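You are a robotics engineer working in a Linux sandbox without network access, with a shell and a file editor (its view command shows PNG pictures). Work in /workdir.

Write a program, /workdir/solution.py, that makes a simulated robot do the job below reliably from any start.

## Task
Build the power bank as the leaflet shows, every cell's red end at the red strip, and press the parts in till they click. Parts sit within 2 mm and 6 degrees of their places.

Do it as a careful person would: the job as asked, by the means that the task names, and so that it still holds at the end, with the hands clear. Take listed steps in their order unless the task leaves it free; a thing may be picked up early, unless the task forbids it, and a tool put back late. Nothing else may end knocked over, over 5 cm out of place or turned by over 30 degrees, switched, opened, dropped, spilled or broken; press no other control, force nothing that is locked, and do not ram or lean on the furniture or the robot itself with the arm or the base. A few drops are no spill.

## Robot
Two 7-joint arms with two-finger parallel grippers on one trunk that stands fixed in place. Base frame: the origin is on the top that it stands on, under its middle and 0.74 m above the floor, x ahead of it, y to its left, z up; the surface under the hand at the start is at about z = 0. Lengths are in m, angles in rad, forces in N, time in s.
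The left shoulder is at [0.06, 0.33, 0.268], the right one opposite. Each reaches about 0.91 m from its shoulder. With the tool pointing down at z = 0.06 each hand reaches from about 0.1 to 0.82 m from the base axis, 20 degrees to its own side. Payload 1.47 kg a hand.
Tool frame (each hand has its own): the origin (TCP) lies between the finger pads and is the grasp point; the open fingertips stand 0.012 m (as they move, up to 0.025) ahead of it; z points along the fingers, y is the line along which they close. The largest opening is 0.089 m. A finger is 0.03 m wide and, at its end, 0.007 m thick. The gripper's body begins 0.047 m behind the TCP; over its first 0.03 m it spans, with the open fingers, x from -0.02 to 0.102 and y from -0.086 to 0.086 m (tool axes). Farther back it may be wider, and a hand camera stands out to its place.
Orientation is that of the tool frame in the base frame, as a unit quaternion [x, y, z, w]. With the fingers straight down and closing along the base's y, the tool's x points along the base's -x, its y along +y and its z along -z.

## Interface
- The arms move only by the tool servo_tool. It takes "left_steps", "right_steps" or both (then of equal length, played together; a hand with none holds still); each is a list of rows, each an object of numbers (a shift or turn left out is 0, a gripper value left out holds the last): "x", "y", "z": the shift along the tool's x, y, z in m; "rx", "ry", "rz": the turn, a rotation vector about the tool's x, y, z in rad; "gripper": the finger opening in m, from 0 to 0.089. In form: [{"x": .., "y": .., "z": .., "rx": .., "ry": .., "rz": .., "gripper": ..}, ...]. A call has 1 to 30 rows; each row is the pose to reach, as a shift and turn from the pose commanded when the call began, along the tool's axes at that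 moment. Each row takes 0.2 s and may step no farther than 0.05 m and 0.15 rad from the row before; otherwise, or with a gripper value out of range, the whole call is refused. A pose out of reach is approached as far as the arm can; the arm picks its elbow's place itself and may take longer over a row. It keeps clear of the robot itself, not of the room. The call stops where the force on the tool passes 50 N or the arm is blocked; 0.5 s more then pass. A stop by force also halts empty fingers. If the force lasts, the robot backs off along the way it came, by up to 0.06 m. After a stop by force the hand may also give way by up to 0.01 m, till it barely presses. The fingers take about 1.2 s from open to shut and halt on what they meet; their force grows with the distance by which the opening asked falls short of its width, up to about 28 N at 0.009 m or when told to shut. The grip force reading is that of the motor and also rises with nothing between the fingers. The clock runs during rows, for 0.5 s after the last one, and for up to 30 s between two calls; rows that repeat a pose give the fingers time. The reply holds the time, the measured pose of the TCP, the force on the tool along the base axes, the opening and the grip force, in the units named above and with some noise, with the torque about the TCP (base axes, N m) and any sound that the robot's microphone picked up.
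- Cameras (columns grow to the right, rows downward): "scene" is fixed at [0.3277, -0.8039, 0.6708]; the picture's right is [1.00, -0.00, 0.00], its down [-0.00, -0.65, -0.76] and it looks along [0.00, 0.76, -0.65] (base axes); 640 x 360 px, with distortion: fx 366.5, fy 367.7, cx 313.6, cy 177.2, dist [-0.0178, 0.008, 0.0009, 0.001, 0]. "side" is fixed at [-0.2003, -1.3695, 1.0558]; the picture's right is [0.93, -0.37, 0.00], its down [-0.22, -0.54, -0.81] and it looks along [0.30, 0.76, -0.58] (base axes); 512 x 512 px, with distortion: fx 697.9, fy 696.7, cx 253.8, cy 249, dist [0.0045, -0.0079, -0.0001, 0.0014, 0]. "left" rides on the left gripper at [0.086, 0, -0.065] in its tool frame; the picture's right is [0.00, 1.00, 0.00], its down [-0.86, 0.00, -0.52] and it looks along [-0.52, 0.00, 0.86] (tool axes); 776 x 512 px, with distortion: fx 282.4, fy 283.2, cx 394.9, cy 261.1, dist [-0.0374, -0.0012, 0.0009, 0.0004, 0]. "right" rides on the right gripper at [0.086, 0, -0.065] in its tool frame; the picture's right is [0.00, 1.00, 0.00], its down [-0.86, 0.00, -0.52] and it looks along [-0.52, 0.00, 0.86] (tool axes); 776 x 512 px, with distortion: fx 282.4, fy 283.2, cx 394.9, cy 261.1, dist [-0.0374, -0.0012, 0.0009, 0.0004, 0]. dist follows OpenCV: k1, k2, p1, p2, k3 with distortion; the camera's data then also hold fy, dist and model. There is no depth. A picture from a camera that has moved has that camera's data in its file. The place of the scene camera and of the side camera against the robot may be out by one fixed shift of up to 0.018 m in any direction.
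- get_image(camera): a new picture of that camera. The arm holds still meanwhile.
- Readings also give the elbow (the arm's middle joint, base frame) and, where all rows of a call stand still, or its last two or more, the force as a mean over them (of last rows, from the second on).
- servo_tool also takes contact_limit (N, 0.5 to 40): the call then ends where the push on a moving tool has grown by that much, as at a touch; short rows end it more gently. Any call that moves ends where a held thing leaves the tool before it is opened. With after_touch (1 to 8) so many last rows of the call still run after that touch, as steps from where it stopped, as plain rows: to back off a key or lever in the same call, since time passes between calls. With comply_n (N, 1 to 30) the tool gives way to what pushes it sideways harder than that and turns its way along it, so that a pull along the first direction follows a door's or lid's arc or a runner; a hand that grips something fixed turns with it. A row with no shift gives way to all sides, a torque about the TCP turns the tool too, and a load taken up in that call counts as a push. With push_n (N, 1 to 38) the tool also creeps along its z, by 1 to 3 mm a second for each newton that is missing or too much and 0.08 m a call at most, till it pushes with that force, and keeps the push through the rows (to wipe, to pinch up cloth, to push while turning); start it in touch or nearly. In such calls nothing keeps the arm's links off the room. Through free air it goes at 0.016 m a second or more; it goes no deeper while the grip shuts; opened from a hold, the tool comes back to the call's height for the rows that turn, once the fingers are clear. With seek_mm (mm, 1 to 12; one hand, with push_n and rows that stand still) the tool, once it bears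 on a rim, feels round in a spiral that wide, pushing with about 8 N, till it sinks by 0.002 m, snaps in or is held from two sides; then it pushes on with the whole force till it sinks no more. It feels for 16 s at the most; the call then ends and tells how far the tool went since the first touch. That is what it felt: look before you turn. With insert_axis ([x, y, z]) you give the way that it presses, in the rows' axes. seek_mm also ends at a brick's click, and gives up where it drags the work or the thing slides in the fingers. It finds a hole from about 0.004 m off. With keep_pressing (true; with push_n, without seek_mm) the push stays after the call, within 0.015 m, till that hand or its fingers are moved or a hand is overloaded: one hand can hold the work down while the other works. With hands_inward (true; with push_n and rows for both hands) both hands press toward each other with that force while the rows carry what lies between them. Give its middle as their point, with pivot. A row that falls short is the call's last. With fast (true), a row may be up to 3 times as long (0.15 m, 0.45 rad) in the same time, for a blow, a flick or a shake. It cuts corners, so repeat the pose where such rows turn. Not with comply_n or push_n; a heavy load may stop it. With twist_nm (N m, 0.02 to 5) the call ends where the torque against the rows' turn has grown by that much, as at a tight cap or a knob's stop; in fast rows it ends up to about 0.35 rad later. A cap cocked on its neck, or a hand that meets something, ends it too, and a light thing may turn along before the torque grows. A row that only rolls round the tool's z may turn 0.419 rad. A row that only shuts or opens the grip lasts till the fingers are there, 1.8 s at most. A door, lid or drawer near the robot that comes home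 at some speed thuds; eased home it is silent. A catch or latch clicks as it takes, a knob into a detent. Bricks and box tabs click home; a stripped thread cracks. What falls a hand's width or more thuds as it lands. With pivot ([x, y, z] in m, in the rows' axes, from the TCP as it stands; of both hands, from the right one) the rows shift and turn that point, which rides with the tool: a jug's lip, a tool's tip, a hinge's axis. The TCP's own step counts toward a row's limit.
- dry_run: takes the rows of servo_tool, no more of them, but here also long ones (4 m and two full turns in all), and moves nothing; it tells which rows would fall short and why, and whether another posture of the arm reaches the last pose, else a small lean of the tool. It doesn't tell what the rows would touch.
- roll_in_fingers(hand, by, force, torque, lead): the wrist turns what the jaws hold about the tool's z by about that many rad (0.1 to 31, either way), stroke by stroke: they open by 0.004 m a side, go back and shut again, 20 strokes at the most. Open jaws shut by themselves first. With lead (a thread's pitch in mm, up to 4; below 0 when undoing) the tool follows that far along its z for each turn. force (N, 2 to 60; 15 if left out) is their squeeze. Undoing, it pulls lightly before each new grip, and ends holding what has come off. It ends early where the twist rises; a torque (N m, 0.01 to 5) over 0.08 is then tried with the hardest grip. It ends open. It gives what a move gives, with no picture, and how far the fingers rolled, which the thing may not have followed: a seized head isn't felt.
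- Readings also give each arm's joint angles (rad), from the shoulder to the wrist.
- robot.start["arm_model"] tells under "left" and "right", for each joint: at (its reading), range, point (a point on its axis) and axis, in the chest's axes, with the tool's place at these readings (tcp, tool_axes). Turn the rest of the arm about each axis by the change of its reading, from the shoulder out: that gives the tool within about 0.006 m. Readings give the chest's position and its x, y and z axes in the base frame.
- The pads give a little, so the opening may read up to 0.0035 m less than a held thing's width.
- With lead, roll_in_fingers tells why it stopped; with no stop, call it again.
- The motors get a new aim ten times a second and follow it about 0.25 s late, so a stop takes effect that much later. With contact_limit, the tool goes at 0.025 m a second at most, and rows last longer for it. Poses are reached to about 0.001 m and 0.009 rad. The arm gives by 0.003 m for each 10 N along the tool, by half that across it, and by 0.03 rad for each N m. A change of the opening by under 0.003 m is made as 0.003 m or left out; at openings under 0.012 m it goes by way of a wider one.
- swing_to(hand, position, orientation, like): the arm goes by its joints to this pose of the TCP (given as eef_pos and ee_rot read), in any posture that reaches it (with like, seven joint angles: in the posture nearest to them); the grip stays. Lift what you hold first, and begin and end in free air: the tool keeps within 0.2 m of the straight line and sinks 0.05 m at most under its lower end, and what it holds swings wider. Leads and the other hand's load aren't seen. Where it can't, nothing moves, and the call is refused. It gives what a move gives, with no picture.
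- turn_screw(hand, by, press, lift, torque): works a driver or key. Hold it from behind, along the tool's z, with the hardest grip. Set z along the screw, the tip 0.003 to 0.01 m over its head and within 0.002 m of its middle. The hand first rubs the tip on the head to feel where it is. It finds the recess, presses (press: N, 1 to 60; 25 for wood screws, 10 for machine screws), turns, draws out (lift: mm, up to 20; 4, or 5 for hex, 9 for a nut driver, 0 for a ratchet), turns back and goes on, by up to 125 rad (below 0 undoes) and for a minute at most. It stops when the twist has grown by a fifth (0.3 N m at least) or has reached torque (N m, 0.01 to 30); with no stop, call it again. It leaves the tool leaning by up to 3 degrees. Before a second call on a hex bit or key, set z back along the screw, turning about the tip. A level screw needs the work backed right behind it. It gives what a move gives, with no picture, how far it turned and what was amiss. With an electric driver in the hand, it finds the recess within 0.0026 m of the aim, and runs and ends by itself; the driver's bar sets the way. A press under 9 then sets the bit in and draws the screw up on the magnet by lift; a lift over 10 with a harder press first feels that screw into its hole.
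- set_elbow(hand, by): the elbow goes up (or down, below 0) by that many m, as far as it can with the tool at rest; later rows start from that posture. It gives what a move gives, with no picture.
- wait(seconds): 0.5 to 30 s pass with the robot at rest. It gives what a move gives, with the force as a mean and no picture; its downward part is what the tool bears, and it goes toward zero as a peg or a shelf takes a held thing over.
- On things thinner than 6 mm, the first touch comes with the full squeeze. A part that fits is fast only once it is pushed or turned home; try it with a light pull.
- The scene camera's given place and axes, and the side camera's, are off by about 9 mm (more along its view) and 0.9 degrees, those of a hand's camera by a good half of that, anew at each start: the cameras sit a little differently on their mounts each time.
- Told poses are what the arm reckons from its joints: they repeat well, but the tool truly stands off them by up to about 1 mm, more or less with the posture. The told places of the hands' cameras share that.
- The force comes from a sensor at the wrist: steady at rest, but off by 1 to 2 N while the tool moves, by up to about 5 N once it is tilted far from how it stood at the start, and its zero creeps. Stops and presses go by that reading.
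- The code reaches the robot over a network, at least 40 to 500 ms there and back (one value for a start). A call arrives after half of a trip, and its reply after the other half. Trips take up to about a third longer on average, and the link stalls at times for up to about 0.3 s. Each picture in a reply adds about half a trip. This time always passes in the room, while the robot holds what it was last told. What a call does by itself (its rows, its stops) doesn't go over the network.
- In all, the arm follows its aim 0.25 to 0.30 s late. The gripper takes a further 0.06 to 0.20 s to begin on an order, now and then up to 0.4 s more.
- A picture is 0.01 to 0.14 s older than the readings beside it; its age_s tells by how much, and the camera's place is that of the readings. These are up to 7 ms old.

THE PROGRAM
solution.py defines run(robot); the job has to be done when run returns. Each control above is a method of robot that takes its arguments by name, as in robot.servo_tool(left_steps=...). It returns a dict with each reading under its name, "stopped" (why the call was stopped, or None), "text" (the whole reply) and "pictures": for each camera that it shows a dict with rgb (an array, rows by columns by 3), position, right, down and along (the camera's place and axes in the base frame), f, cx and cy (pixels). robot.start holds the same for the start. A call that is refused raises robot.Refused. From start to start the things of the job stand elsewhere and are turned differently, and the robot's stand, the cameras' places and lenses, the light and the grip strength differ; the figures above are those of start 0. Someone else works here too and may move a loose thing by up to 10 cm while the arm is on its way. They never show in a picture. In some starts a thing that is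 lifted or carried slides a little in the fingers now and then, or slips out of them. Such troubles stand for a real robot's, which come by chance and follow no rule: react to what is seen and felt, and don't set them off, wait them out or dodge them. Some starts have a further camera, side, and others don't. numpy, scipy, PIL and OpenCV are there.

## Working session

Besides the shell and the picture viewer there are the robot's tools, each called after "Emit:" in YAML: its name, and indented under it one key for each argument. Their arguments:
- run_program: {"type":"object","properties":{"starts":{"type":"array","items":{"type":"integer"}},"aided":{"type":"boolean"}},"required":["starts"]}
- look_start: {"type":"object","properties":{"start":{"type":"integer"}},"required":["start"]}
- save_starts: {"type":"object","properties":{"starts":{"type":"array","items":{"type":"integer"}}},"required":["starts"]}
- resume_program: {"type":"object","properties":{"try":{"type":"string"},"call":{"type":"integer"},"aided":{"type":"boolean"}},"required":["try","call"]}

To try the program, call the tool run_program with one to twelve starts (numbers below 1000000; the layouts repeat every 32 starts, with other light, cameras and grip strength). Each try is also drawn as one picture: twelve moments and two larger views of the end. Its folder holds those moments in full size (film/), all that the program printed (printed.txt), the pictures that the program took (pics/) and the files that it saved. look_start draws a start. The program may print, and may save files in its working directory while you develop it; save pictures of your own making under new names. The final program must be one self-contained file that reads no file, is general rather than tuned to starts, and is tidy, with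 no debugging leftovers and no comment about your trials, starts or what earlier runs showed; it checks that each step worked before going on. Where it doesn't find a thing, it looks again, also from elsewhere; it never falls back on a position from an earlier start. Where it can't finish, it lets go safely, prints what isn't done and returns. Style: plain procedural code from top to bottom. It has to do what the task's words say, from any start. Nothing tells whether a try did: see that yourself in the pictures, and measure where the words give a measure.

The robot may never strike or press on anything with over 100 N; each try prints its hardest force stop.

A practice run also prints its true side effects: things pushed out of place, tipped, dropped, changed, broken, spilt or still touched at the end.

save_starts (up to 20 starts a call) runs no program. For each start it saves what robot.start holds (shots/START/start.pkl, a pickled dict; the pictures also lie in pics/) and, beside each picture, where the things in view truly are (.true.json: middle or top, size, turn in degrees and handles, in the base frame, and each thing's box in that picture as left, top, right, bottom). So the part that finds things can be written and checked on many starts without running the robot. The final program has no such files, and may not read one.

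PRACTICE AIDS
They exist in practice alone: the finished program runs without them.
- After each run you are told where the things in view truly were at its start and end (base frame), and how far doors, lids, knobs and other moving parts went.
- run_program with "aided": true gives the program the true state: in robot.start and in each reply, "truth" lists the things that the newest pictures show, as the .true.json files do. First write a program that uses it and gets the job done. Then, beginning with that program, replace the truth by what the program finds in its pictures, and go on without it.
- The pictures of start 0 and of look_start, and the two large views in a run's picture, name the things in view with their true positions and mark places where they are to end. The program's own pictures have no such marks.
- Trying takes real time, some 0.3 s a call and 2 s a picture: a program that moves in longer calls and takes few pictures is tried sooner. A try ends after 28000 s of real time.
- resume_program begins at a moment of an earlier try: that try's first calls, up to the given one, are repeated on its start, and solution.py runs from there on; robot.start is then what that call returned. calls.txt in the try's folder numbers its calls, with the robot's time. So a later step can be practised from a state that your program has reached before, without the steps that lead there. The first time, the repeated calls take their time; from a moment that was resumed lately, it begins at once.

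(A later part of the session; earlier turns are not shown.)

```bash
cd /workdir/src && cat e_loc.py f_look.py
```

```text
# ---------------------------------------------------------------- parts that lie any way up

FACES = [(axis, side) for axis in range(3) for side in (-1, 1)]


def spread(half, most):
    count = int(np.clip(half / 2.5, 1, most))
    return ((np.arange(count) + 0.5) / count * 2 - 1) * half


def painted_points(name):
    """Points on the part's faces: their places, normals and paints."""
    boxes, found = THINGS[name]["body"], []
    for number, (paint, half, centre) in enumerate(boxes):
        for axis, side in () if not paint else FACES if half[2] else FACES[-1:]:
            offsets = [[side * size] if k == axis else spread(size, 5) for k, size in enumerate(half)]
            for point in corners(*offsets) + centre:
                inside = lambda others, slack: any((np.abs(point - middle) < np.add(size, slack)).all() for _, size, middle in others)
                if not (inside(boxes[number + 1:], 0.05) or inside(boxes[:1], -0.15)):
                    found.append((point * MM, np.eye(3)[axis] * side, paint))
    return map(np.array, zip(*found))


def outline_points(name):
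    """Points on the part's edges, and the normals of the two faces that meet there."""
    _, half, centre = THINGS[name]["body"][0]
    found = []
    for first, second in itertools.combinations(FACES, 2):
        if first[0] != second[0]:
            normals = [np.eye(3)[axis] * side for axis, side in (first, second)]
            along = 3 - first[0] - second[0]
            found += [((centre + sum(normals) * half + np.eye(3)[along] * offset) * MM, *normals) for offset in spread(half[along], 9)]
    return map(np.array, zip(*found))


def likeness_of(name, views, width):
    """Gives a function that rates poses of the part by the paints on its faces and the contrast across its outline.

    With a width of 1 mm for that outline any clear contrast counts alike; with less, the strongest counts most.
    """
    points, normals, paints = painted_points(name)
    rim, first, second = outline_points(name)
    kinds, shift = list(dict.fromkeys(paints)), (first + second) * width * MM
    layers = []
    for view in views:
        colours = cv2.GaussianBlur(colours_of(view), (0, 0), 0.8 * width)
        shares = [np.abs(kind.startswith("not ") - share_of(kind.replace("not ", ""), colours)).astype(np.float32) for kind in kinds]
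        layers.append((np.log(colours + 0.1), unhidden(view, 0.003), shares))

    def likeness(places):
        sums, weights = np.zeros((2, len(places), len(kinds) + 2))
        for view, (logs, clear, shares) in zip(views, layers):
            eye = ((camera_of(view)[:3, 3] - places[:, :3, 3])[:, None] @ places[:, :3, :3])[:, 0]
            turns = places[:, :3, :3]
            if name == "cell":
                spins = Rotation.from_rotvec(np.arctan2(eye[:, :1], eye[:, 2:]) * (0, 1, 0)).as_matrix()
                turns, eye = turns @ spins, (eye[:, None] @ spins)[:, 0]
            seen = lambda local: project(view, local @ turns.transpose(0, 2, 1) + places[:, None, :3, 3])
            for k, kind in enumerate(kinds):
                pixels = seen(points[paints == kind])
                facing = eye @ normals[paints == kind].T / np.linalg.norm(eye, axis=1, keepdims=True)
                weight = np.maximum(facing - 0.15, 0) * sample(clear, pixels)
                sums[:, k] += (weight * sample(shares[k], pixels)).sum(1)
                weights[:, k] += weight.sum(1)
            inner, outer = seen(rim - shift), seen(rim + shift)
            weight = ((eye @ first.T - (rim * first).sum(1)) * (eye @ second.T - (rim * second).sum(1)) < 0) * sample(clear, outer)
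            step = ((sample(logs, inner) - sample(logs, outer)) ** 2).sum(-1)
            sums[:, -2] += (weight * (step / (step + 0.02) if width == 1 else np.tanh(np.sqrt(step) / 0.6))).sum(1)
            sums[:, -1] += (weight * (sample(shares[0], inner) - sample(shares[0], outer))).sum(1)
            weights[:, -2:] += weight.sum(1, keepdims=True)
        weights[:, -2:] = np.maximum(weights[:, -2:], 0.8 * len(rim))
        means = (sums + 0.15) / (weights + 0.5)
        telling = THINGS[name].get("telling", 0) * (means[:, -3] - 0.3)
        return 0.25 * means[:, :-2].mean(1) + 0.1 * means[:, 0] + 0.45 * means[:, -2] + 0.2 * means[:, -1] + telling

    return likeness


def doubt_of(name, near):
    """Gives a function that tells how unlikely poses are: inside the table or another thing, in mid-air, or askew."""
    _, half, centre = THINGS[name]["body"][0]
    inner, things, step = np.maximum(np.subtract(half, 2.5), 0), known_things(), 0.004
    core = (corners(*[np.linspace(-size, size, 1 + int(size > 0) + 3 * int(size > 20)) for size in inner]) + centre) * MM
    on_map = lambda points: np.clip((points[..., :2] - near[:2, 3]) / step + 50, 0, 100)
    tops, others = np.zeros((101, 101), np.float32), obstacles((name, near))
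    np.maximum.at(tops, tuple(np.round(on_map(others)).astype(int).T[::-1]), others[:, 2])
    tops = cv2.dilate(tops, np.ones((5, 5)))

    def doubt(places):
        points = core @ places[:, :3, :3].transpose(0, 2, 1) + places[:, None, :3, 3]
        within = (points[..., 2] < 0) | ~on_bench(points, 0.012)
        for other, place in things:
            _, size, middle = THINGS[other]["body"][0]
            within |= (np.abs(apply(inverse(place), points) / MM - middle) < np.add(size, 1)).all(-1)
        afloat = np.clip((points[..., 2] - sample(tops, on_map(points))).min(1) - 0.008, 0, 0.015)
        askew = np.minimum(np.arccos(np.abs(places[:, 2, :3]).max(1).clip(0, 1)), 0.3) * (name != "cell")
        return 0.6 * within.mean(1) + 5 * afloat + 0.17 * askew

    return doubt


def first_guesses(name, views, near, half, paint, count, random):
    """Poses that put this paint of the part where the views show such paint next to an edge."""
    points, _, paints = painted_points(name)
    spots = np.concatenate([grid(flat(*near[:2, 3], height * MM, 0), (half, half), 2.5 * MM) for height in range(3, 46, 6)])
    evidence, total = 0, 0.5
    for view in views:
        colours = cv2.GaussianBlur(colours_of(view), (0, 0), 0.8)
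        step = cv2.morphologyEx(np.log(colours + 0.1), cv2.MORPH_GRADIENT, np.ones((5, 5))).max(-1)
        pixels, clear = project(view, spots), unhidden(view, 0.003)
        evidence += sample((share_of(paint, colours) * step / (step + 0.15) * clear).astype(np.float32), pixels)
        total += sample(clear, pixels)
    spots, odds = spots.reshape(-1, 3), (evidence / total).ravel().astype(float) ** 6 + 1e-12
    odds *= on_bench(spots, 0.02) + 1e-9
    for other, place in known_things():
        _, size, centre = THINGS[other]["body"][0]
        odds[(np.abs(apply(inverse(place), spots) / MM - centre) < np.add(size, 5)).all(-1)] *= 1e-3
    odds /= 1 + (np.linalg.norm(spots[:, :2] - near[:2, 3], axis=1) / 0.06) ** 2
    upward = np.array(THINGS[name]["body"][0][1])[[2, 2, 1, 1, 0, 0]]
    rests = np.array([(0, 0, 0), (2, 0, 0), (1, 0, 0), (-1, 0, 0), (0, 1, 0), (0, -1, 0)]) * np.pi / 2
    likely = (upward < 15) / upward * [2, 1, 1, 1, 1, 1]
    yaws = yaw_of(near) + random.normal(size=(count, 1)) * random.choice([0.25, 2], (count, 1))
    turns = (Rotation.from_rotvec(random.normal(size=(count, 3)) * 0.1) * Rotation.from_rotvec(yaws * (0, 0, 1))
             * Rotation.from_rotvec(random.choice(rests, count, p=likely / likely.sum())))
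    return many_poses(random.choice(spots, count, p=odds / odds.sum()) - turns.apply(random.choice(points[paints == paint], count)), turns)


def many_poses(places, turns):
    poses = np.tile(np.eye(4), (len(places), 1, 1))
    poses[:, :3, :3], poses[:, :3, 3] = turns.as_matrix(), places
    return poses


def improve(name, places, merit, stages, random):
    """Lets the best poses try random changes, stage by stage fewer poses and smaller changes."""
    _, size, centre = THINGS[name]["body"][0]
    levers = np.sqrt(np.sum(np.square(size)) - np.square(size))
    rate = lambda poses: np.concatenate([merit(some) for some in np.array_split(poses, len(poses) // 300 + 1)])
    scores = rate(places)
    for keep, brood, rounds, step in stages:
        best = np.argsort(-scores)[:keep]
        places, scores = places[best], scores[best]
        for _ in range(rounds):
            change = random.standard_t(3, (keep * brood, 6)) * step * (random.random((keep * brood, 6)) < 0.5)
            turns = Rotation.from_rotvec(change[:, 3:] / levers)
            shifts = change[:, :3] * np.maximum(np.divide(size, 25), 1) + centre - turns.apply(centre)
            tried = np.repeat(places, brood, 0) @ many_poses(shifts * MM, turns)
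            rated = rate(tried).reshape(keep, brood)
            better = rated.max(1) > scores
            places[better] = tried.reshape(keep, brood, 4, 4)[np.arange(keep), rated.argmax(1)][better]
            scores = np.maximum(scores, rated.max(1))
    return places[scores.argmax()], scores.max()


def locate(name, views, near, half):
    """Searches round a pose for a part that may lie any way up; gives its best pose and how good that is."""
    random, doubt = np.random.default_rng(len(views)), doubt_of(name, near)
    coarse, fine = likeness_of(name, views, 1), likeness_of(name, views, 0.6)
    way = lambda poses: 0.5 * np.linalg.norm(poses[..., :2, 3] - near[:2, 3], axis=-1)
    stages, found = ((800, 2, 5, 3), (200, 4, 10, 2.5), (40, 12, 12, 1.5), (6, 50, 10, 0.7)), []
    for paint, _, _ in (THINGS[name]["body"][0], THINGS[name]["body"][-1]):
        guesses = np.r_[first_guesses(name, views, near, half, paint, 8000, random), [near] * 10]
        found.append(improve(name, guesses, lambda poses: coarse(poses) - doubt(poses) - way(poses), stages, random))
    place, score = max(found, key=lambda one: one[1])
    stages = ((8, 40, 12, 0.7), (2, 100, 10, 0.3))
    return improve(name, np.array([place] * 8), lambda poses: fine(poses) - doubt(poses), stages, random)[0], score + way(place)


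def roughness(views, place, side):
    """How rough this side of a strip looks along its middle; 1 is between plain and set with contacts, or unseen."""
    face = place @ pose((0, side * 2 * MM, -8.5 * MM), (-side * np.pi / 2, 0, 0))
    points, found = grid(face, (0.075, 0.004), 0.5 * MM), [(0.3, 1.0)]
    for view in views:
        eye, pixels = apply(inverse(face), camera_of(view)[:3, 3]), project(view, points)
        clear = sample(unhidden(view, 0.006), pixels) > 0.99
        logs = np.log(sample(colours_of(view), pixels).mean(-1) + 0.1)
        if clear.mean() > 0.5:
            found.append((eye[2] / np.linalg.norm(eye), np.abs(logs - cv2.blur(logs, (15, 1)))[clear].mean() / 0.02))
    return max(found)[1]


def way_round(name, place, views, before, turns=None):
    """Of the poses that look alike: an upright one, or else the one that is least turned from the pose before."""
    thing = THINGS[name]
    if name == "cell":
        return place @ pose(turn=(0, np.arctan2(place[2, 0], place[2, 2]), 0))
    middle = pose((0, 0, -thing["depth"] / 2 * MM))
    poses = [place @ middle @ turn @ inverse(middle) for turn in turns or ALIKE_TURNS[:thing.get("alike", 1)]]
    if "contacts" in thing:
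        poses = sorted(poses, key=lambda other: roughness(views, other, thing["contacts"]))[2:]
    return min(poses, key=lambda other: (other[2, 2] < 0.8, np.linalg.norm(turn_of(inverse(before) @ other))))


# ---------------------------------------------------------------- looking round

def survey(radius=0.33, height=0.32, bearings=(-1.1, -0.35, 0.4, 1.2)):
    views = []
    for hand in sorted(HANDS, key=world["parked"].get):
        for bearing in sorted(bearings, reverse=world["parked"][hand]):
            travel(hand, from_polar(hand, radius, bearing * OUTER_SIDE[hand], height, 0.0, lean_in=-0.1), 0.089)
            views.append(take_view(hand))
    world["survey"] = views


def view_from_above(hand, point, height, twist):
    radius, bearing = to_polar(hand, pointing_down(min(point[0], world["front"]), point[1], 0, 0), 0)[:2]
    travel(hand, from_polar(hand, np.clip(radius, 0.26, 0.66), np.clip(bearing, -1.9, 1.9), height, twist), 0.089)
    return take_view(hand)


def look_at_case(hand, jig):
    """Views the case from all sides, which also calibrates this hand's camera; tells whether that worked."""
    sightings, case = [], None
    for twist, height, along in ((0, 0.2, 0), (-2.3, 0.13, 0), (-0.8, 0.11, 0), (0, 0.12, -0.07), (0, 0.12, 0.07),
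                                 (0.8, 0.13, 0), (2.3, 0.11, 0)):
        view = view_from_above(hand, apply(jig, (along, 0, 0)), height, twist)
        if case is None:
            seen = find("jig", [view], jig[:2, 3], (0.03, 0.03), yaws=yaw_of(jig) + np.radians(np.arange(-6, 7)))
            guesses = [flat(*place[:2, 3], 0, yaw_of(place) + turn) for place in seen for turn in (0, np.pi)]
        else:
            guesses = [case]
        fits = [fit_case(view, fit_case(view, guess, 0.014)[0], 0.003) for guess in guesses]
        for place, numbers, pixels in sorted(fits, key=lambda fit: -len(fit[1]))[:1]:
            if len(numbers) >= 9:
                sightings.append((view, numbers, pixels))
                case = world["case"][hand] = world["mean case"][hand] = calibrate(hand, sightings, place)
    note("case", hand, [len(s[1]) for s in sightings], None if case is None else np.r_[case[:2, 3] * 1000, np.degrees(yaw_of(case))])
    return len(sightings) >= 3


def find_case():
    for radius, height in ((0.33, 0.32), (0.30, 0.24)):
        survey(radius, height)
        world["table colour"] = {hand: table_colour([view for view in world["survey"] if view["hand"] == hand]) for hand in HANDS}
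        for jig in find("jig", world["survey"], (0.28, 0), (0.2, 0.5)):
            world["front"] = jig[0, 3] + 0.08
            if all([look_at_case(hand, jig) for hand in HANDS[::-1]]):
                world["jig"] = ("jig", raised(world["case"]["left"], jig[2, 3]))
                return True
    return False


def as_supplied(name, place, before):
    """Of a part that looks alike both ways round from above, takes the way that is nearer to the pose before."""
    against = np.cos(yaw_of(place) - yaw_of(before)) < 0
    return place @ flat(0, 0, 0, np.pi) if "alike" in THINGS[name] and against else place


def find_loose_parts(reach=0.25):
    world["loose"] = []
    for name in filter(open_seats, THINGS):
        taken = [world["jig"]] + world["loose"] + [part for part in world["ruled out"] if part[0] == name]
        found = find(name, world["survey"], (0.26, world["jig"][1][1, 3]), (reach, 0.66), len(open_seats(name)), taken)
        world["loose"] += [(name, as_supplied(name, place, world["jig"][1])) for place in found]


def look_closely(name, views, before):
    """Renews what is known of such parts round this pose, and farther round if none is there; tells whether it saw one."""
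    middle, known = before[:2, 3], world["loose"]
    for half in (0.035, 0.13):
        world["loose"] = [part for part in known if part[0] != name or np.abs(part[1][:2, 3] - middle).max() > half - 0.005]
        count = max(len(open_seats(name)) - sum(other == name for other, _ in world["loose"]), 1)
        if name in world["put aside"] and name != "cell" and half < 0.1:
            places, heights = [before], [THINGS[name]["depth"]]
        else:
            places = find(name, views, middle, (half, half), count, [world["jig"]] + world["loose"])
            heights = THINGS[name]["heights"]
        fits = [fit_resting(name, views, place, heights) for place in places]
        note_close(name, half, fits)
        found = [(name, as_supplied(name, place, before)) for place, support in fits if support > 0.55]
        world["loose"] += found
        if found:
            return True
    world["loose"] = known
    return False


def is_at(name, views, place):
    return likeness_of(name, views, 1)(place[None])[0] > 0.55 * THINGS[name]["least likeness"]


def look_round(name, before, lenience=0.0):
    """Views a place from four sides and searches it for a part that lies any way up; tells whether it found one."""
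    thing, near, least = THINGS[name], before, THINGS[name]["least likeness"] - lenience
    world["last place"][name] = before
    for _ in range(3):
        hand = min(HANDS, key=lambda hand: abs(np.linalg.norm(near[:2, 3] - SHOULDER[hand]) - 0.4) + 0.1 * world["parked"][hand])
        bearing = np.arctan2(*(near[:2, 3] - SHOULDER[hand])[::-1])
        views = [view_from_above(hand, apply(flat(*near[:3, 3], bearing + twist), (0.04, 0, 0)), 0.12, twist)
                 for twist in (-2.3, -0.8, 0.8, 2.3)]
        place, likeness = locate(name, views, near, 0.16)
        note_located(name, place, likeness)
        if likeness < least - 0.08:
            return False
        if np.linalg.norm(place[:2, 3] - near[:2, 3]) < 0.06:
            break
        near = place
    if likeness < least:
        return False
    place = way_round(name, place, views, before)
    if upright(place):
        fine, support = fit_resting(name, views, place, [place[2, 3] / MM])
        note_close(name, 0, [(fine, support)])
        place = fine if support > 0.6 and distance(fine, place) < 0.02 else place
    world["located"], world["unmeasured"] = (name, place), thing.get("alike") == 8
    world["loose"].append(world["located"])
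    return True


def searches(name):
    """Looks for a part again: over the whole table from new places, round where it was last, in the case. Pauses at each find."""
    before = world["last place"].get(name, world["jig"][1])
    for number, (radius, height) in enumerate(((0.33, 0.32), (0.30, 0.22), (0.38, 0.26))):
        survey(radius, height)
        for _ in range(2):
            find_loose_parts(0.25 + 0.03 * number)
            yield True
        spots = [pose((0.1 * number * np.cos(turn), 0.1 * number * np.sin(turn), 0)) @ before for turn in (0, 2.1, -2.1)]
        for spot in spots[:3 if number else 1] + [world["jig"][1]]:
            if look_round(name, spot, 0.03 * number):
                yield True
```

```bash
cd /workdir/src && cat g_plan.py y_dbg.py t_drop.py
```

```text
# ---------------------------------------------------------------- choosing a grasp

GRIPPER_BODY = np.r_[corners([0.105], (-0.03, 0.03), [-0.05]), corners((-0.02, 0.02), (-0.065, 0.065), [-0.047])]
FINGER_PLAY = 0.006


def lowest_fingertip(tool, width):
    outer = width / 2 + FINGER_PLAY + 0.007
    return apply(tool, corners((-0.015, 0.015), (-outer, outer), [tip_reach(width)]))[:, 2].min()


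def tip_offset(hand, tool):
    return apply(tool, (0, 0, 0.025))[:2] - SHOULDER[hand]


def least_radius(hand, tool):
    """About how near to the arm's foot the fingertips get with the tool turned like this."""
    _, _, _, twist, _, lean_in = to_polar(hand, tool, 0)
    return 0.165 - 0.15 * lean_in + 0.03 * max(-np.cos(twist), 0)


def awkwardness(hand, tool, margin=0.0):
    """0 where the arm reaches the pose with ease, more where it may not, infinite where it is not to try."""
    radius = np.linalg.norm(tip_offset(hand, tool))
    short, body = least_radius(hand, tool) + margin - radius, apply(tool, GRIPPER_BODY)
    by_trunk = np.linalg.norm(body[:, :2], axis=1).min() < 0.06
    to_other_arm = np.linalg.norm(body[:, :2] - SHOULDER[other_hand(hand)], axis=1).min()
    if short > 0.03 or radius > 0.72 or by_trunk or to_other_arm < 0.07 or posture_for(hand, [tool]) is None:
        return np.inf
    into_leaflet = -(to_leaflet(body) + 0.4 * body[:, 2]).min()
    return (max(short, 0) / 0.01 + max(radius - 0.5, 0) / 0.1 + max(into_leaflet, 0) / 0.005
            + 8 * (to_other_arm < 0.15) + 0.2 * (not suits(hand, tool, 0)))


def obstacles(part):
    """Points on the case and on the other things near this part."""
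    points = [apply(world["case"]["left"], grid(flat((x0 + x1) / 2, side * (y0 + y1) / 2, top, 0), ((x1 - x0) / 2, (y1 - y0) / 2),
                                                min(x1 - x0, y1 - y0, 8) / 2) * MM)
              for x0, x1, y0, y1, top in CASE_BLOCKS for side in (-1, 1)]
    for name, place in [other for other in known_things() if other is not part]:
        thing = THINGS[name]
        top = grid(np.eye(4), thing["half size"], min(4, *thing["half size"]))
        if name == "cell":
            top[..., 2] = np.sqrt(np.maximum(CELL_RADIUS ** 2 - top[..., 0] ** 2, 0))
            points.append(apply(place, top * MM))
        else:
            points += [apply(place, (top + (0, 0, height)) * MM) for height in (0, -thing["depth"])]
        if name == "cover":
            points.append(apply(place, grid(flat(0, 0, thing["peak"], 0), (44, 8), 4) * MM))
    for name, place in world["holders"].items():
        half, centre, top = THINGS[name]["holder"]
        points += [apply(place, grid(flat(*np.multiply(centre, side), top, 0), half, 2) * MM) for side in (-1, 1)]
    points = np.concatenate([some.reshape(-1, 3) for some in points])
    return np.r_[points[np.linalg.norm(points - part[1][:3, 3], axis=1) < 0.2], [(0, 0, -1)]]


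def clearance(tool, width, points):
    """How far the points are from the room that the open fingers and the gripper's body sweep on their way in."""
    x, y, z = apply(inverse(tool), points).T
    behind = tip_reach(width) - z
    fingers = np.max([np.abs(x) - 0.015, np.abs(y) - width / 2 - FINGER_PLAY - 0.0075 - 0.15 * behind, -behind], axis=0)
    body = np.max([np.abs(x - 0.041) - 0.063, np.abs(y) - 0.07, z + 0.045], axis=0)
    return min(fingers.min(), body.min())


def usual_holds(name):
    """The part's own grips from above, also slid along the fingers and leant."""
    thing, holds = THINGS[name], []
    for heading, width, depth, rim, drawback in thing["grips"]:
        by_ends = name == "cell" and heading == ALONG_X
        slides = (0, -7, 7) if by_ends else (0, -12, 12, -22, 22) if name == "cell" else (0,)
        pitches = (0,) if by_ends or max(thing["half size"]) > 40 else (0, -8, 8, -16, 16, -23, 23)
        spins = (0, -8, 8, -16, 16, -23, 23) if name == "cell" else (0,)
        for flip, slide, pitch, spin in itertools.product((0, np.pi), slides, pitches, spins):
            tips = pointing_down(thing.get("grip shift", 0) * MM * (heading == ALONG_X), 0, -depth * MM, heading + flip)
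            grasp = tips @ pose((slide * MM, 0, 0), (0, np.radians(pitch), 0)) @ pose((0, 0, -tip_reach(width * MM)))
            holds.append({"cost": drawback + (abs(pitch) + abs(spin)) / 12 + abs(slide) / 15, "grasp": grasp,
                          "spin": np.radians(spin), "width": width * MM, "rim": None if pitch and rim == 0 else rim,
                          "thin": depth > thing["depth"] - 2})
    return holds


def other_holds(name):
    """Grips across any two faces of a part, from any side."""
    half, holds = np.array([*THINGS[name]["half size"], THINGS[name]["depth"] / 2]), []
    for across, inward, beside in itertools.permutations(range(3)):
        reach = half[beside]
        slides = [0] + [0.5 * reach, 0.75 * reach, reach + 6, reach + 11.5] * int(reach > 3)
        bites = [6, 3.5] if half[inward] > 3.5 else [2 * half[inward] - 0.7]
        for side, flip, slide, bite in itertools.product((-1, 1), (-1, 1), {*slides, *np.negative(slides)}, bites):
            grasp, width, overlap = np.eye(4), 2 * half[across] * MM, reach + 15 - abs(slide)
            grasp[:3, 1], grasp[:3, 2] = flip * np.eye(3)[across], side * np.eye(3)[inward]
            grasp[:3, 0] = np.cross(grasp[:3, 1], grasp[:3, 2])
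            grasp[:3, 3] = apply(grasp, (slide, 0, bite - half[inward] - tip_reach(width) / MM)) * MM - (0, 0, half[2] * MM)
            cost = 3 + abs(slide) / 40 + (overlap < 10) + 2 * (overlap < 5) + (bite < bites[0])
            if width < 0.06:
                holds.append({"cost": cost, "grasp": grasp, "spin": 0, "width": width, "rim": None, "thin": len(bites) == 1})
    return holds


def level_holds(name, place):
    """Grips from straight above for a part that leans on something."""
    half, holds = np.array([*THINGS[name]["half size"], THINGS[name]["depth"] / 2]) * MM, []
    points = box_corners(name, place)
    for across in np.flatnonzero((np.abs(place[2, :3]) < 0.3) & (half < 0.03)):
        width, heading = 2 * half[across], np.arctan2(place[1, across], place[0, across])
        for flip, slide, bite in itertools.product((-1, 1), (0, -8, 8, -14, 14), (9, 6, 3.5)):
            tips = pointing_down(*points[:, :2].mean(0), points[:, 2].max() - bite * MM, heading + flip * np.pi / 2)
            lean = np.cross(tips[:3, 1], place[:3, across]) * np.sign(tips[:3, 1] @ place[:3, across])
            tool = tips @ pose(turn=lean @ tips[:3, :3]) @ pose((slide * MM, 0, -tip_reach(width)))
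            holds.append({"cost": 11 + abs(slide) / 8 - bite / 4, "grasp": inverse(place) @ tool, "spin": 0, "width": width,
                          "rim": None, "thin": False, "second": (9, None)})
    return holds


def holds_for(name):
    if name not in world["holds"]:
        holds = usual_holds(name) + ([] if name in ("cell", "cover") else other_holds(name))
        world["holds"][name] = sorted(holds, key=lambda hold: hold["cost"])
    return world["holds"][name]


def from_above(hold):
    return hold["grasp"][2, 2] < -0.8


def gripper_points(hold):
    inner, tip = hold["width"] / 2, tip_reach(hold["width"])
    fingers = corners(np.linspace(-0.015, 0.015, 7), (-inner - 0.008, -inner, inner, inner + 0.008), tip - np.arange(0, 0.07, 0.005))
    body = corners(np.linspace(-0.03, 0.112, 7), np.linspace(-0.09, 0.09, 7), (-0.04, -0.08, -0.12))
    return apply(hold["grasp"], np.r_[fingers, body])


def second_hold(name, first):
    """The cost of the best hold from above for the other hand while this one lasts, and that hold or None."""
    if "second" not in first:
        first["second"] = (9, None)
        for hold in holds_for(name):
            if hold["grasp"][2, 2] < -0.999 and hold["cost"] < first["second"][0]:
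                room = min(clearance(one["grasp"], one["width"], gripper_points(other)) for one, other in ((hold, first), (first, hold)))
                cost = hold["cost"] + max(4 - room / MM, 0)
                if room > 0.9 * MM and cost < first["second"][0]:
                    first["second"] = (cost, hold)
    return first["second"]


def was_refused(hand, posture, tool):
    return any((hand, posture) == refusal[:2] and distance(tool, refusal[2]) < 0.025 for refusal in world["refused"])


def misses_like(tool):
    """How often the fingers have failed to get a hold just like this."""
    tips = apply(tool, (0, 0, 0.025))
    return sum(np.linalg.norm(tips - apply(other, (0, 0, 0.025))) < 5 * MM and abs(tool[:3, 1] @ other[:3, 1]) > 0.9
               for other in world["missed"])


def hover_over(hand, tool, back):
    """The pose from which the camera has the grasp in the middle of its picture, moved off the arm's foot if need be."""
    hover = tool @ pose((0, 0, -back))
    out = tip_offset(hand, hover)
    short = max(least_radius(hand, hover) + 0.02, 0.19) - np.linalg.norm(out)
    return pose(np.r_[out / np.linalg.norm(out) * max(short, 0), 0]) @ hover


def plans_with(hand, part, hold, tool, seat):
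    """The ways for this arm to take the part with this tool pose: straight to its seat, or to set it down first."""
    name, place = part
    hover, seated = hover_over(hand, tool, 0.12 if name == "cover" else 0.085), world["case"][hand] @ seat @ hold["grasp"]
    fits_in = hold["rim"] is not None and (upright(place) or max(THINGS[name]["half size"]) > 28)
    for posture in (0, 1, -1):
        if all(suits(hand, spot, posture) for spot in (tool, hover)) and not was_refused(hand, posture, tool):
            detour = awkwardness(hand, seated) if fits_in and suits(hand, seated, posture) else np.inf
            direct = detour < 6 and not was_refused(hand, posture, seated)
            cost = (detour if direct else 6) + 0.5 * (posture != world["posture"][hand]) + 0.05 * abs(posture)
            yield {"cost": cost + 2 * (posture != 0 and not from_above(hold)), "hand": hand, "posture": posture,
                   "part": part, "hold": hold, "tool": tool, "hover": hover, "seated": seated, "direct": direct,
                   "held": inverse(hold["grasp"]), "gap": hold["width"] + 2 * FINGER_PLAY}


def choose_grasp(name, seat, earlier):
    """The best part, hand and hold to fill this seat; a part that has fallen comes first, then the earlier choice."""
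    best = {"cost": np.inf}
    for part in [part for part in world["loose"] if part[0] == name]:
        place, others, located = part[1], obstacles(part), part is world["located"]
        ground = np.clip(box_corners(*part)[:, 2].min(), 0, 4 * MM)
        leaning = np.abs(place[2, :3]).max() < 0.97 and name not in ("cell", "cover")
        for hold in sorted(holds_for(name) + (level_holds(name, place) if leaning else []), key=lambda hold: hold["cost"]):
            cost, width = hold["cost"] + 20 * (not located), hold["width"]
            if cost >= best["cost"]:
                break
            tool = place @ pose(turn=(0, hold["spin"], 0)) @ hold["grasp"]
            too_low = ground + MM - lowest_fingertip(tool, width)
            if tool[2, 2] > -0.75 or too_low > (5 if hold["thin"] else 2) * MM:
                continue
            room = clearance(tool, width, others) / MM
            cost += max(too_low / MM - 2, 0) + 1.5 * max(2 - room, 0) + 3 * max(-room, 0) + 8 * misses_like(tool)
            cost += 15 * (located and world["unmeasured"] and width < 18 * MM)
            if not from_above(hold) and cost < best["cost"]:
                cost += second_hold(name, hold)[0]
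            for hand in HANDS:
                effort = cost + 0.3 * min(distance(world["aim"][hand], tool) / 0.15, 3)
                effort += earlier is not None and (hand != earlier["hand"] or distance(tool, earlier["tool"]) > 0.05)
                effort += awkwardness(hand, tool) if effort < best["cost"] else 0
                for plan in plans_with(hand, part, hold, raised(tool, max(too_low, 0)), seat) if effort < best["cost"] else ():
                    best = min(best, dict(plan, cost=plan["cost"] + effort), key=lambda plan: plan["cost"])
    return best if best["cost"] < np.inf else None


def free_spots(plan, attitude):
    """Poses for setting the held part down on bare table, the same way up as this one, the best first."""
    hand, name, step = plan["hand"], plan["part"][0], 0.006
    resting = pose((*-attitude[:2, 3], -box_corners(name, attitude)[:, 2].min())) @ attitude
    points = grid(flat(0.28, world["jig"][1][1, 3], 0, 0), (0.24, 0.54), step)
    bare = (paint_maps(world["survey"], points, ["white"])[0] > 0.6) & on_bench(points, 0.02)
    for other, place in [world["jig"]] + world["loose"]:
        bare &= (np.abs(apply(inverse(place), points)[..., :2]) / MM > np.maximum(THINGS[other]["half size"], 15)).any(-1)
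    room = cv2.distanceTransform(np.pad(bare, 1).astype(np.uint8), cv2.DIST_L2, 5)[1:-1, 1:-1] * step
    footprint, spots = grid(np.eye(4), THINGS[name]["half size"], min(THINGS[name]["half size"])) * MM, []
    for point in points[::4, ::4][room[::4, ::4] > 0.03]:
        for turn in (0, np.pi / 2, -np.pi / 2, np.pi):
            spot = flat(*point[:2], 0, 0.95 * turn) @ resting
            space, tool = sample(room, (apply(spot, footprint) - points[0, 0])[..., :2] / step).min(), spot @ inverse(plan["held"])
            if space > 0.012 and np.linalg.norm(point) > 0.17 and suits(hand, tool, plan["posture"]):
                cost = awkwardness(hand, tool, 0.08) + max(0.04 - space, 0) / 0.005
                spots.append((cost + 0.4 * abs(turn) + 3 * np.linalg.norm(point - world["jig"][1][:3, 3]), spot))
    return [spot for cost, spot in sorted(spots, key=lambda spot: spot[0]) if cost < np.inf]


def meeting_poses(plan, second):
    """Poses of both tools for handing the part over beyond the case, each hand from its own side, the best first."""
    giver, taker = plan["hand"], other_hand(plan["hand"])
    grasps, middle = (inverse(plan["held"]), second["grasp"]), (0, 0, -THINGS[plan["part"][0]]["depth"] / 2 * MM)
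    onward = Rotation.align_vectors([(0, OUTER_SIDE[taker], 0)], [grasps[0][:3, 2] - grasps[1][:3, 2]])[0].as_rotvec()
    choices = []
    for roll, swivel in itertools.product(np.arange(16) * np.pi / 8, (0, -0.35, 0.35)):
        place = flat(world["front"] + 0.02, 0, 0, swivel) @ pose(turn=(0, roll, 0)) @ pose(turn=onward) @ inverse(pose(middle))
        bodies = np.concatenate([apply(place @ grasp, GRIPPER_BODY) for grasp in grasps] + [box_corners(plan["part"][0], place)])
        tools = [raised(place, 0.075 - bodies[:, 2].min()) @ grasp for grasp in grasps]
        if max(tool[2, 2] for tool in tools) < 0.1 and suits(giver, tools[0], plan["posture"]) and suits(taker, tools[1], 0):
            twists = [to_polar(hand, tool, 0)[3] for hand, tool in zip((giver, taker), tools)]
            choices.append((2 * (tools[0][2, 2] + tools[1][2, 2]) + abs(swivel) + 0.1 * np.square(twists).sum(), tools))
    return [tools for _, tools in sorted(choices, key=lambda choice: choice[0])]




np.set_printoptions(precision=1, suppress=True, linewidth=220)
import pickle
def extra(r): return ' | '.join(l for l in r['text'].split('\n') if l.strip() and not any(l.startswith(k) for k in ('left_','right_','chest','clock','truth','left joints','right joints','stopped in row')))[:260]
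def log(*a):
    with open('log.txt','a') as f: print(*a,file=f)
def note(*a):
    log(*a)
    with open('notes.txt','a') as f: print(*a,file=f)
def six(T): return np.r_[T[:3,3]*1000,np.degrees(turn_of(T))]
CALLS=[0]
def note_move(hand, miss, r, options):
    e=extra(r)
    log(' mv',CALLS[0],hand[0],'t%.0f'%r['clock'],'at',np.array(r[hand+'_eef_pos'])*1000,'miss',miss*1000,'F',np.array(r[hand+'_wrist_force']),'op %.1f'%(r[hand+'_opening']*1000),options or '','STOP' if r['stopped'] else '',e,'q',' '.join('%.1f'%q for q in r[hand+'_joint angles']))
    if 'out of reach' in e or (r['stopped'] and not options) or ('heard' in e and 'snap' not in e): note('!!',CALLS[0],hand,e[:150],r['stopped'])
def note_swing(hand, like, tool):
    r=world['reply'];log(' swing',CALLS[0],hand[0],'t%.0f'%r['clock'],np.round(r[hand+'_joint angles'],2).tolist(),(measured(hand)[:3,3]-tool[:3,3])*1000,extra(r))
def note_fit(*a): pass
def note_score(name,s,P): log('  found',name,'%.2f'%s,P[:3,3]*1000,'%.0f'%np.degrees(yaw_of(P)))
NAMES={'red c':'red strip','white c':'white strip','blue':'board','charge':'display','orange':'plate','white t':'lens','purple':'key','green':'cell','yellow':'bar'}
def true_of(name,near):
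    T=[t for t in TRUTH[0] or [] if any(t['name'].startswith(k) and v==name for k,v in NAMES.items())]
    return min(T,key=lambda t:np.linalg.norm(np.array(t['centre'])-near)) if T else None
def versus(name,P):
    t=true_of(name,P[:3,3])
    if t is None: return ''
    c=np.array(t['centre'])+(0,0,0 if name=='cell' else THINGS[name]['depth']*MM/2)
    return 'true %s %.0f tilt %s'%(apply(inverse(P),c)*1000,np.degrees(wrap(2*(np.radians(t['yaw'])-yaw_of(P)))/2),t.get('tilt') if name!='cell' else '')
def note_close(name,half,fits): note('  close',half,*['%s %.0f s%.2f %s;'%(P[:3,3]*1000,np.degrees(yaw_of(P)),s,versus(name,P)) for P,s in fits])
LASTPLAN=[None]
def note_plan(name,p):
    TAG[0]=name
    if p is None: return note('plan',name,None)
    pol=to_polar(p['hand'],p['tool'],0)
    note('plan',name,'call',CALLS[0],'t%.0f'%world['reply']['clock'],p['hand'],'cost %.1f'%p['cost'],'w%.0f'%(p['hold']['width']*1000),'p%d'%p['posture'],'' if p['direct'] else 'FETCH z%.1f'%p['hold']['grasp'][2,2],p['part'][1][:3,3]*1000,'r%.0f tw%.1f lean %.2f %.2f'%(np.linalg.norm(tip_offset(p['hand'],p['tool']))*1000,pol[3],pol[4],pol[5]))
    LASTPLAN[0]=p
def note_case(p,case,numbers): note('  case',len(numbers),six(inverse(world['mean case'][p['hand']])@case)[[0,1,2,5]],'view',len(_VIEWS)-1)
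def note_held(p,held,s): note('  held',six(inverse(p['held'])@held),'s%.2f'%s,'op %.1f'%(opening(p['hand'])*1000),versus(p['part'][0],measured(p['hand'])@p['held']))
SEAT=[None]
def note_seat(p,seat): SEAT[0]=seat
def inseat(p): return six(inverse(world['case'][p['hand']]@SEAT[0])@measured(p['hand'])@p['held'])[[0,1,2,5]]
TR=[]
def note_in(p,goal):
    above=(measured(p['hand'])[2,3]-goal[2,3])/MM;TR.append('%.1f'%above);note('  in above %.1f'%above,inseat(p),force_on(p['hand']),'call',CALLS[0])
def note_located(name,P,s):
    c=apply(P,np.array(THINGS[name]['body'][0][2])*MM);t=true_of(name,c)
    note('  located',name,'s%.2f'%s,c*1000,'yaw %.0f tilt %.0f'%(np.degrees(yaw_of(P)),np.degrees(np.arccos(P[2,2]))),t and ('true',np.array(t['centre'])*1000,t['yaw'],t.get('tilt')),'view',len(_VIEWS)-4)
def note_handover(p,q,taken):
    r=world['reply'];note('  handover',taken,'op',r['left_opening'],r['right_opening'],'F',np.array(r['left_wrist_force']),np.array(r['right_wrist_force']),'call',CALLS[0])
def note_after(hand,name,seat):
    TAG[0]='after '+name;take_view(hand);note('  after',versus(name,world['case'][hand]@seat))
_VIEWS=[];_take=take_view;TAG=['']
def take_view(hand):
    v=_take(hand);d={k:x for k,x in v.items() if k!='rgb'};d['tag']=TAG[0];d['truth']=TRUTH[0];d['mount']=world['mount'][hand].copy();d['call']=CALLS[0]
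    d['case']=dict(world['case']);d['plan']={k:x for k,x in (LASTPLAN[0] or {}).items() if k!='hold'};d['built']=list(world['built']);d['loose']=list(world['loose'])
    _VIEWS.append(d);pickle.dump(_VIEWS,open('views.pkl','wb'));log(' view',len(_VIEWS)-1,hand,TAG[0]);return v
TRUTH=[None];_start=start_up
class _Spy:
    def __init__(s,r): s.r=r
    def __getattr__(s,k):
        if k!='start': CALLS[0]+=1
        return getattr(s.r,k)
    def get_image(s,**k):
        CALLS[0]+=1;r=s.r.get_image(**k);TRUTH[0]=r.get('truth');return r
def start_up(robot): _start(_Spy(robot))
class Cap(Exception): pass
_play=play;CAP=[1900]
def play(*a,**k):
    if world['reply']['clock']>CAP[0]: raise Cap()
    return _play(*a,**k)
_carry=carry;DROP=[0];RNG=[None];TILT=[0.3]
def carry(plan,goal):
    if not DROP[0]: return _carry(plan,goal)
    DROP[0]-=1;hand=plan['hand'];rng=RNG[0];name=plan['part'][0]
    rise(hand, carried_over(plan, world["aim"][hand])[2, 3], 0.02)
    way=way_to(hand,goal);u=rng.uniform(-.4,1.7);k=int(np.clip(u,0,1)*len(way));play(hand,way[:k])
    if name not in('cover','bar','cell') and rng.random()<TILT[0]:
        ax=np.array([1.,0,0]) if rng.random()<.8 else np.array([0,1.,0])
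        move(hand,raised(world['aim'][hand],.01)@pose(turn=ax*rng.choice([-1,1])*rng.uniform(.3,.6)*(.3 if ax[1] and 'strip' in name else 1)))
    at=measured(hand);set_fingers(hand,plan['gap']+.01);rise(hand,.13);set_fingers(hand,0)
    move(hand,pointing_down(*world['aim'][hand][:3,3],yaw_of(world['aim'][hand])))
    world['last hold'][hand]=at;note('DROPPED',name,'u %.1f'%u,at[:3,3]*1000)
    return False
def droptest(robot):
    start_up(robot);find_case();find_loose_parts()
    rng=RNG[0]=np.random.default_rng(int(abs(world['case']['left'][0,3])*1e7)%100000)
    A=rng.random()<.55;note('TEST','A' if A else 'B');CAP[0]=1600
    for name,_ in STEPS:
        if A and name in('cell','bar','cover') or not A and name in('board','display','plate','lens','key'): continue
        DROP[0]=int(rng.random()<(.7 if A else .4 if name=='cell' else .2 if 'strip' in name else .9))
        seat=build_in(name)
        note('RESULT',name,seat is not None,'call',CALLS[0],'t%.0f'%world['reply']['clock'])
        if seat is None:
            print('Not done',name)
            for h in HANDS:
                if opening(h)<.07: set_fingers(h,.08)
        else: world['built'].append((name,seat))
    for h in HANDS: park(h)
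_run=run
def run(robot):
    try: (droptest if robot.start.get('truth') else _run)(robot)
    except Cap: note('CAP');print('CAP')
```

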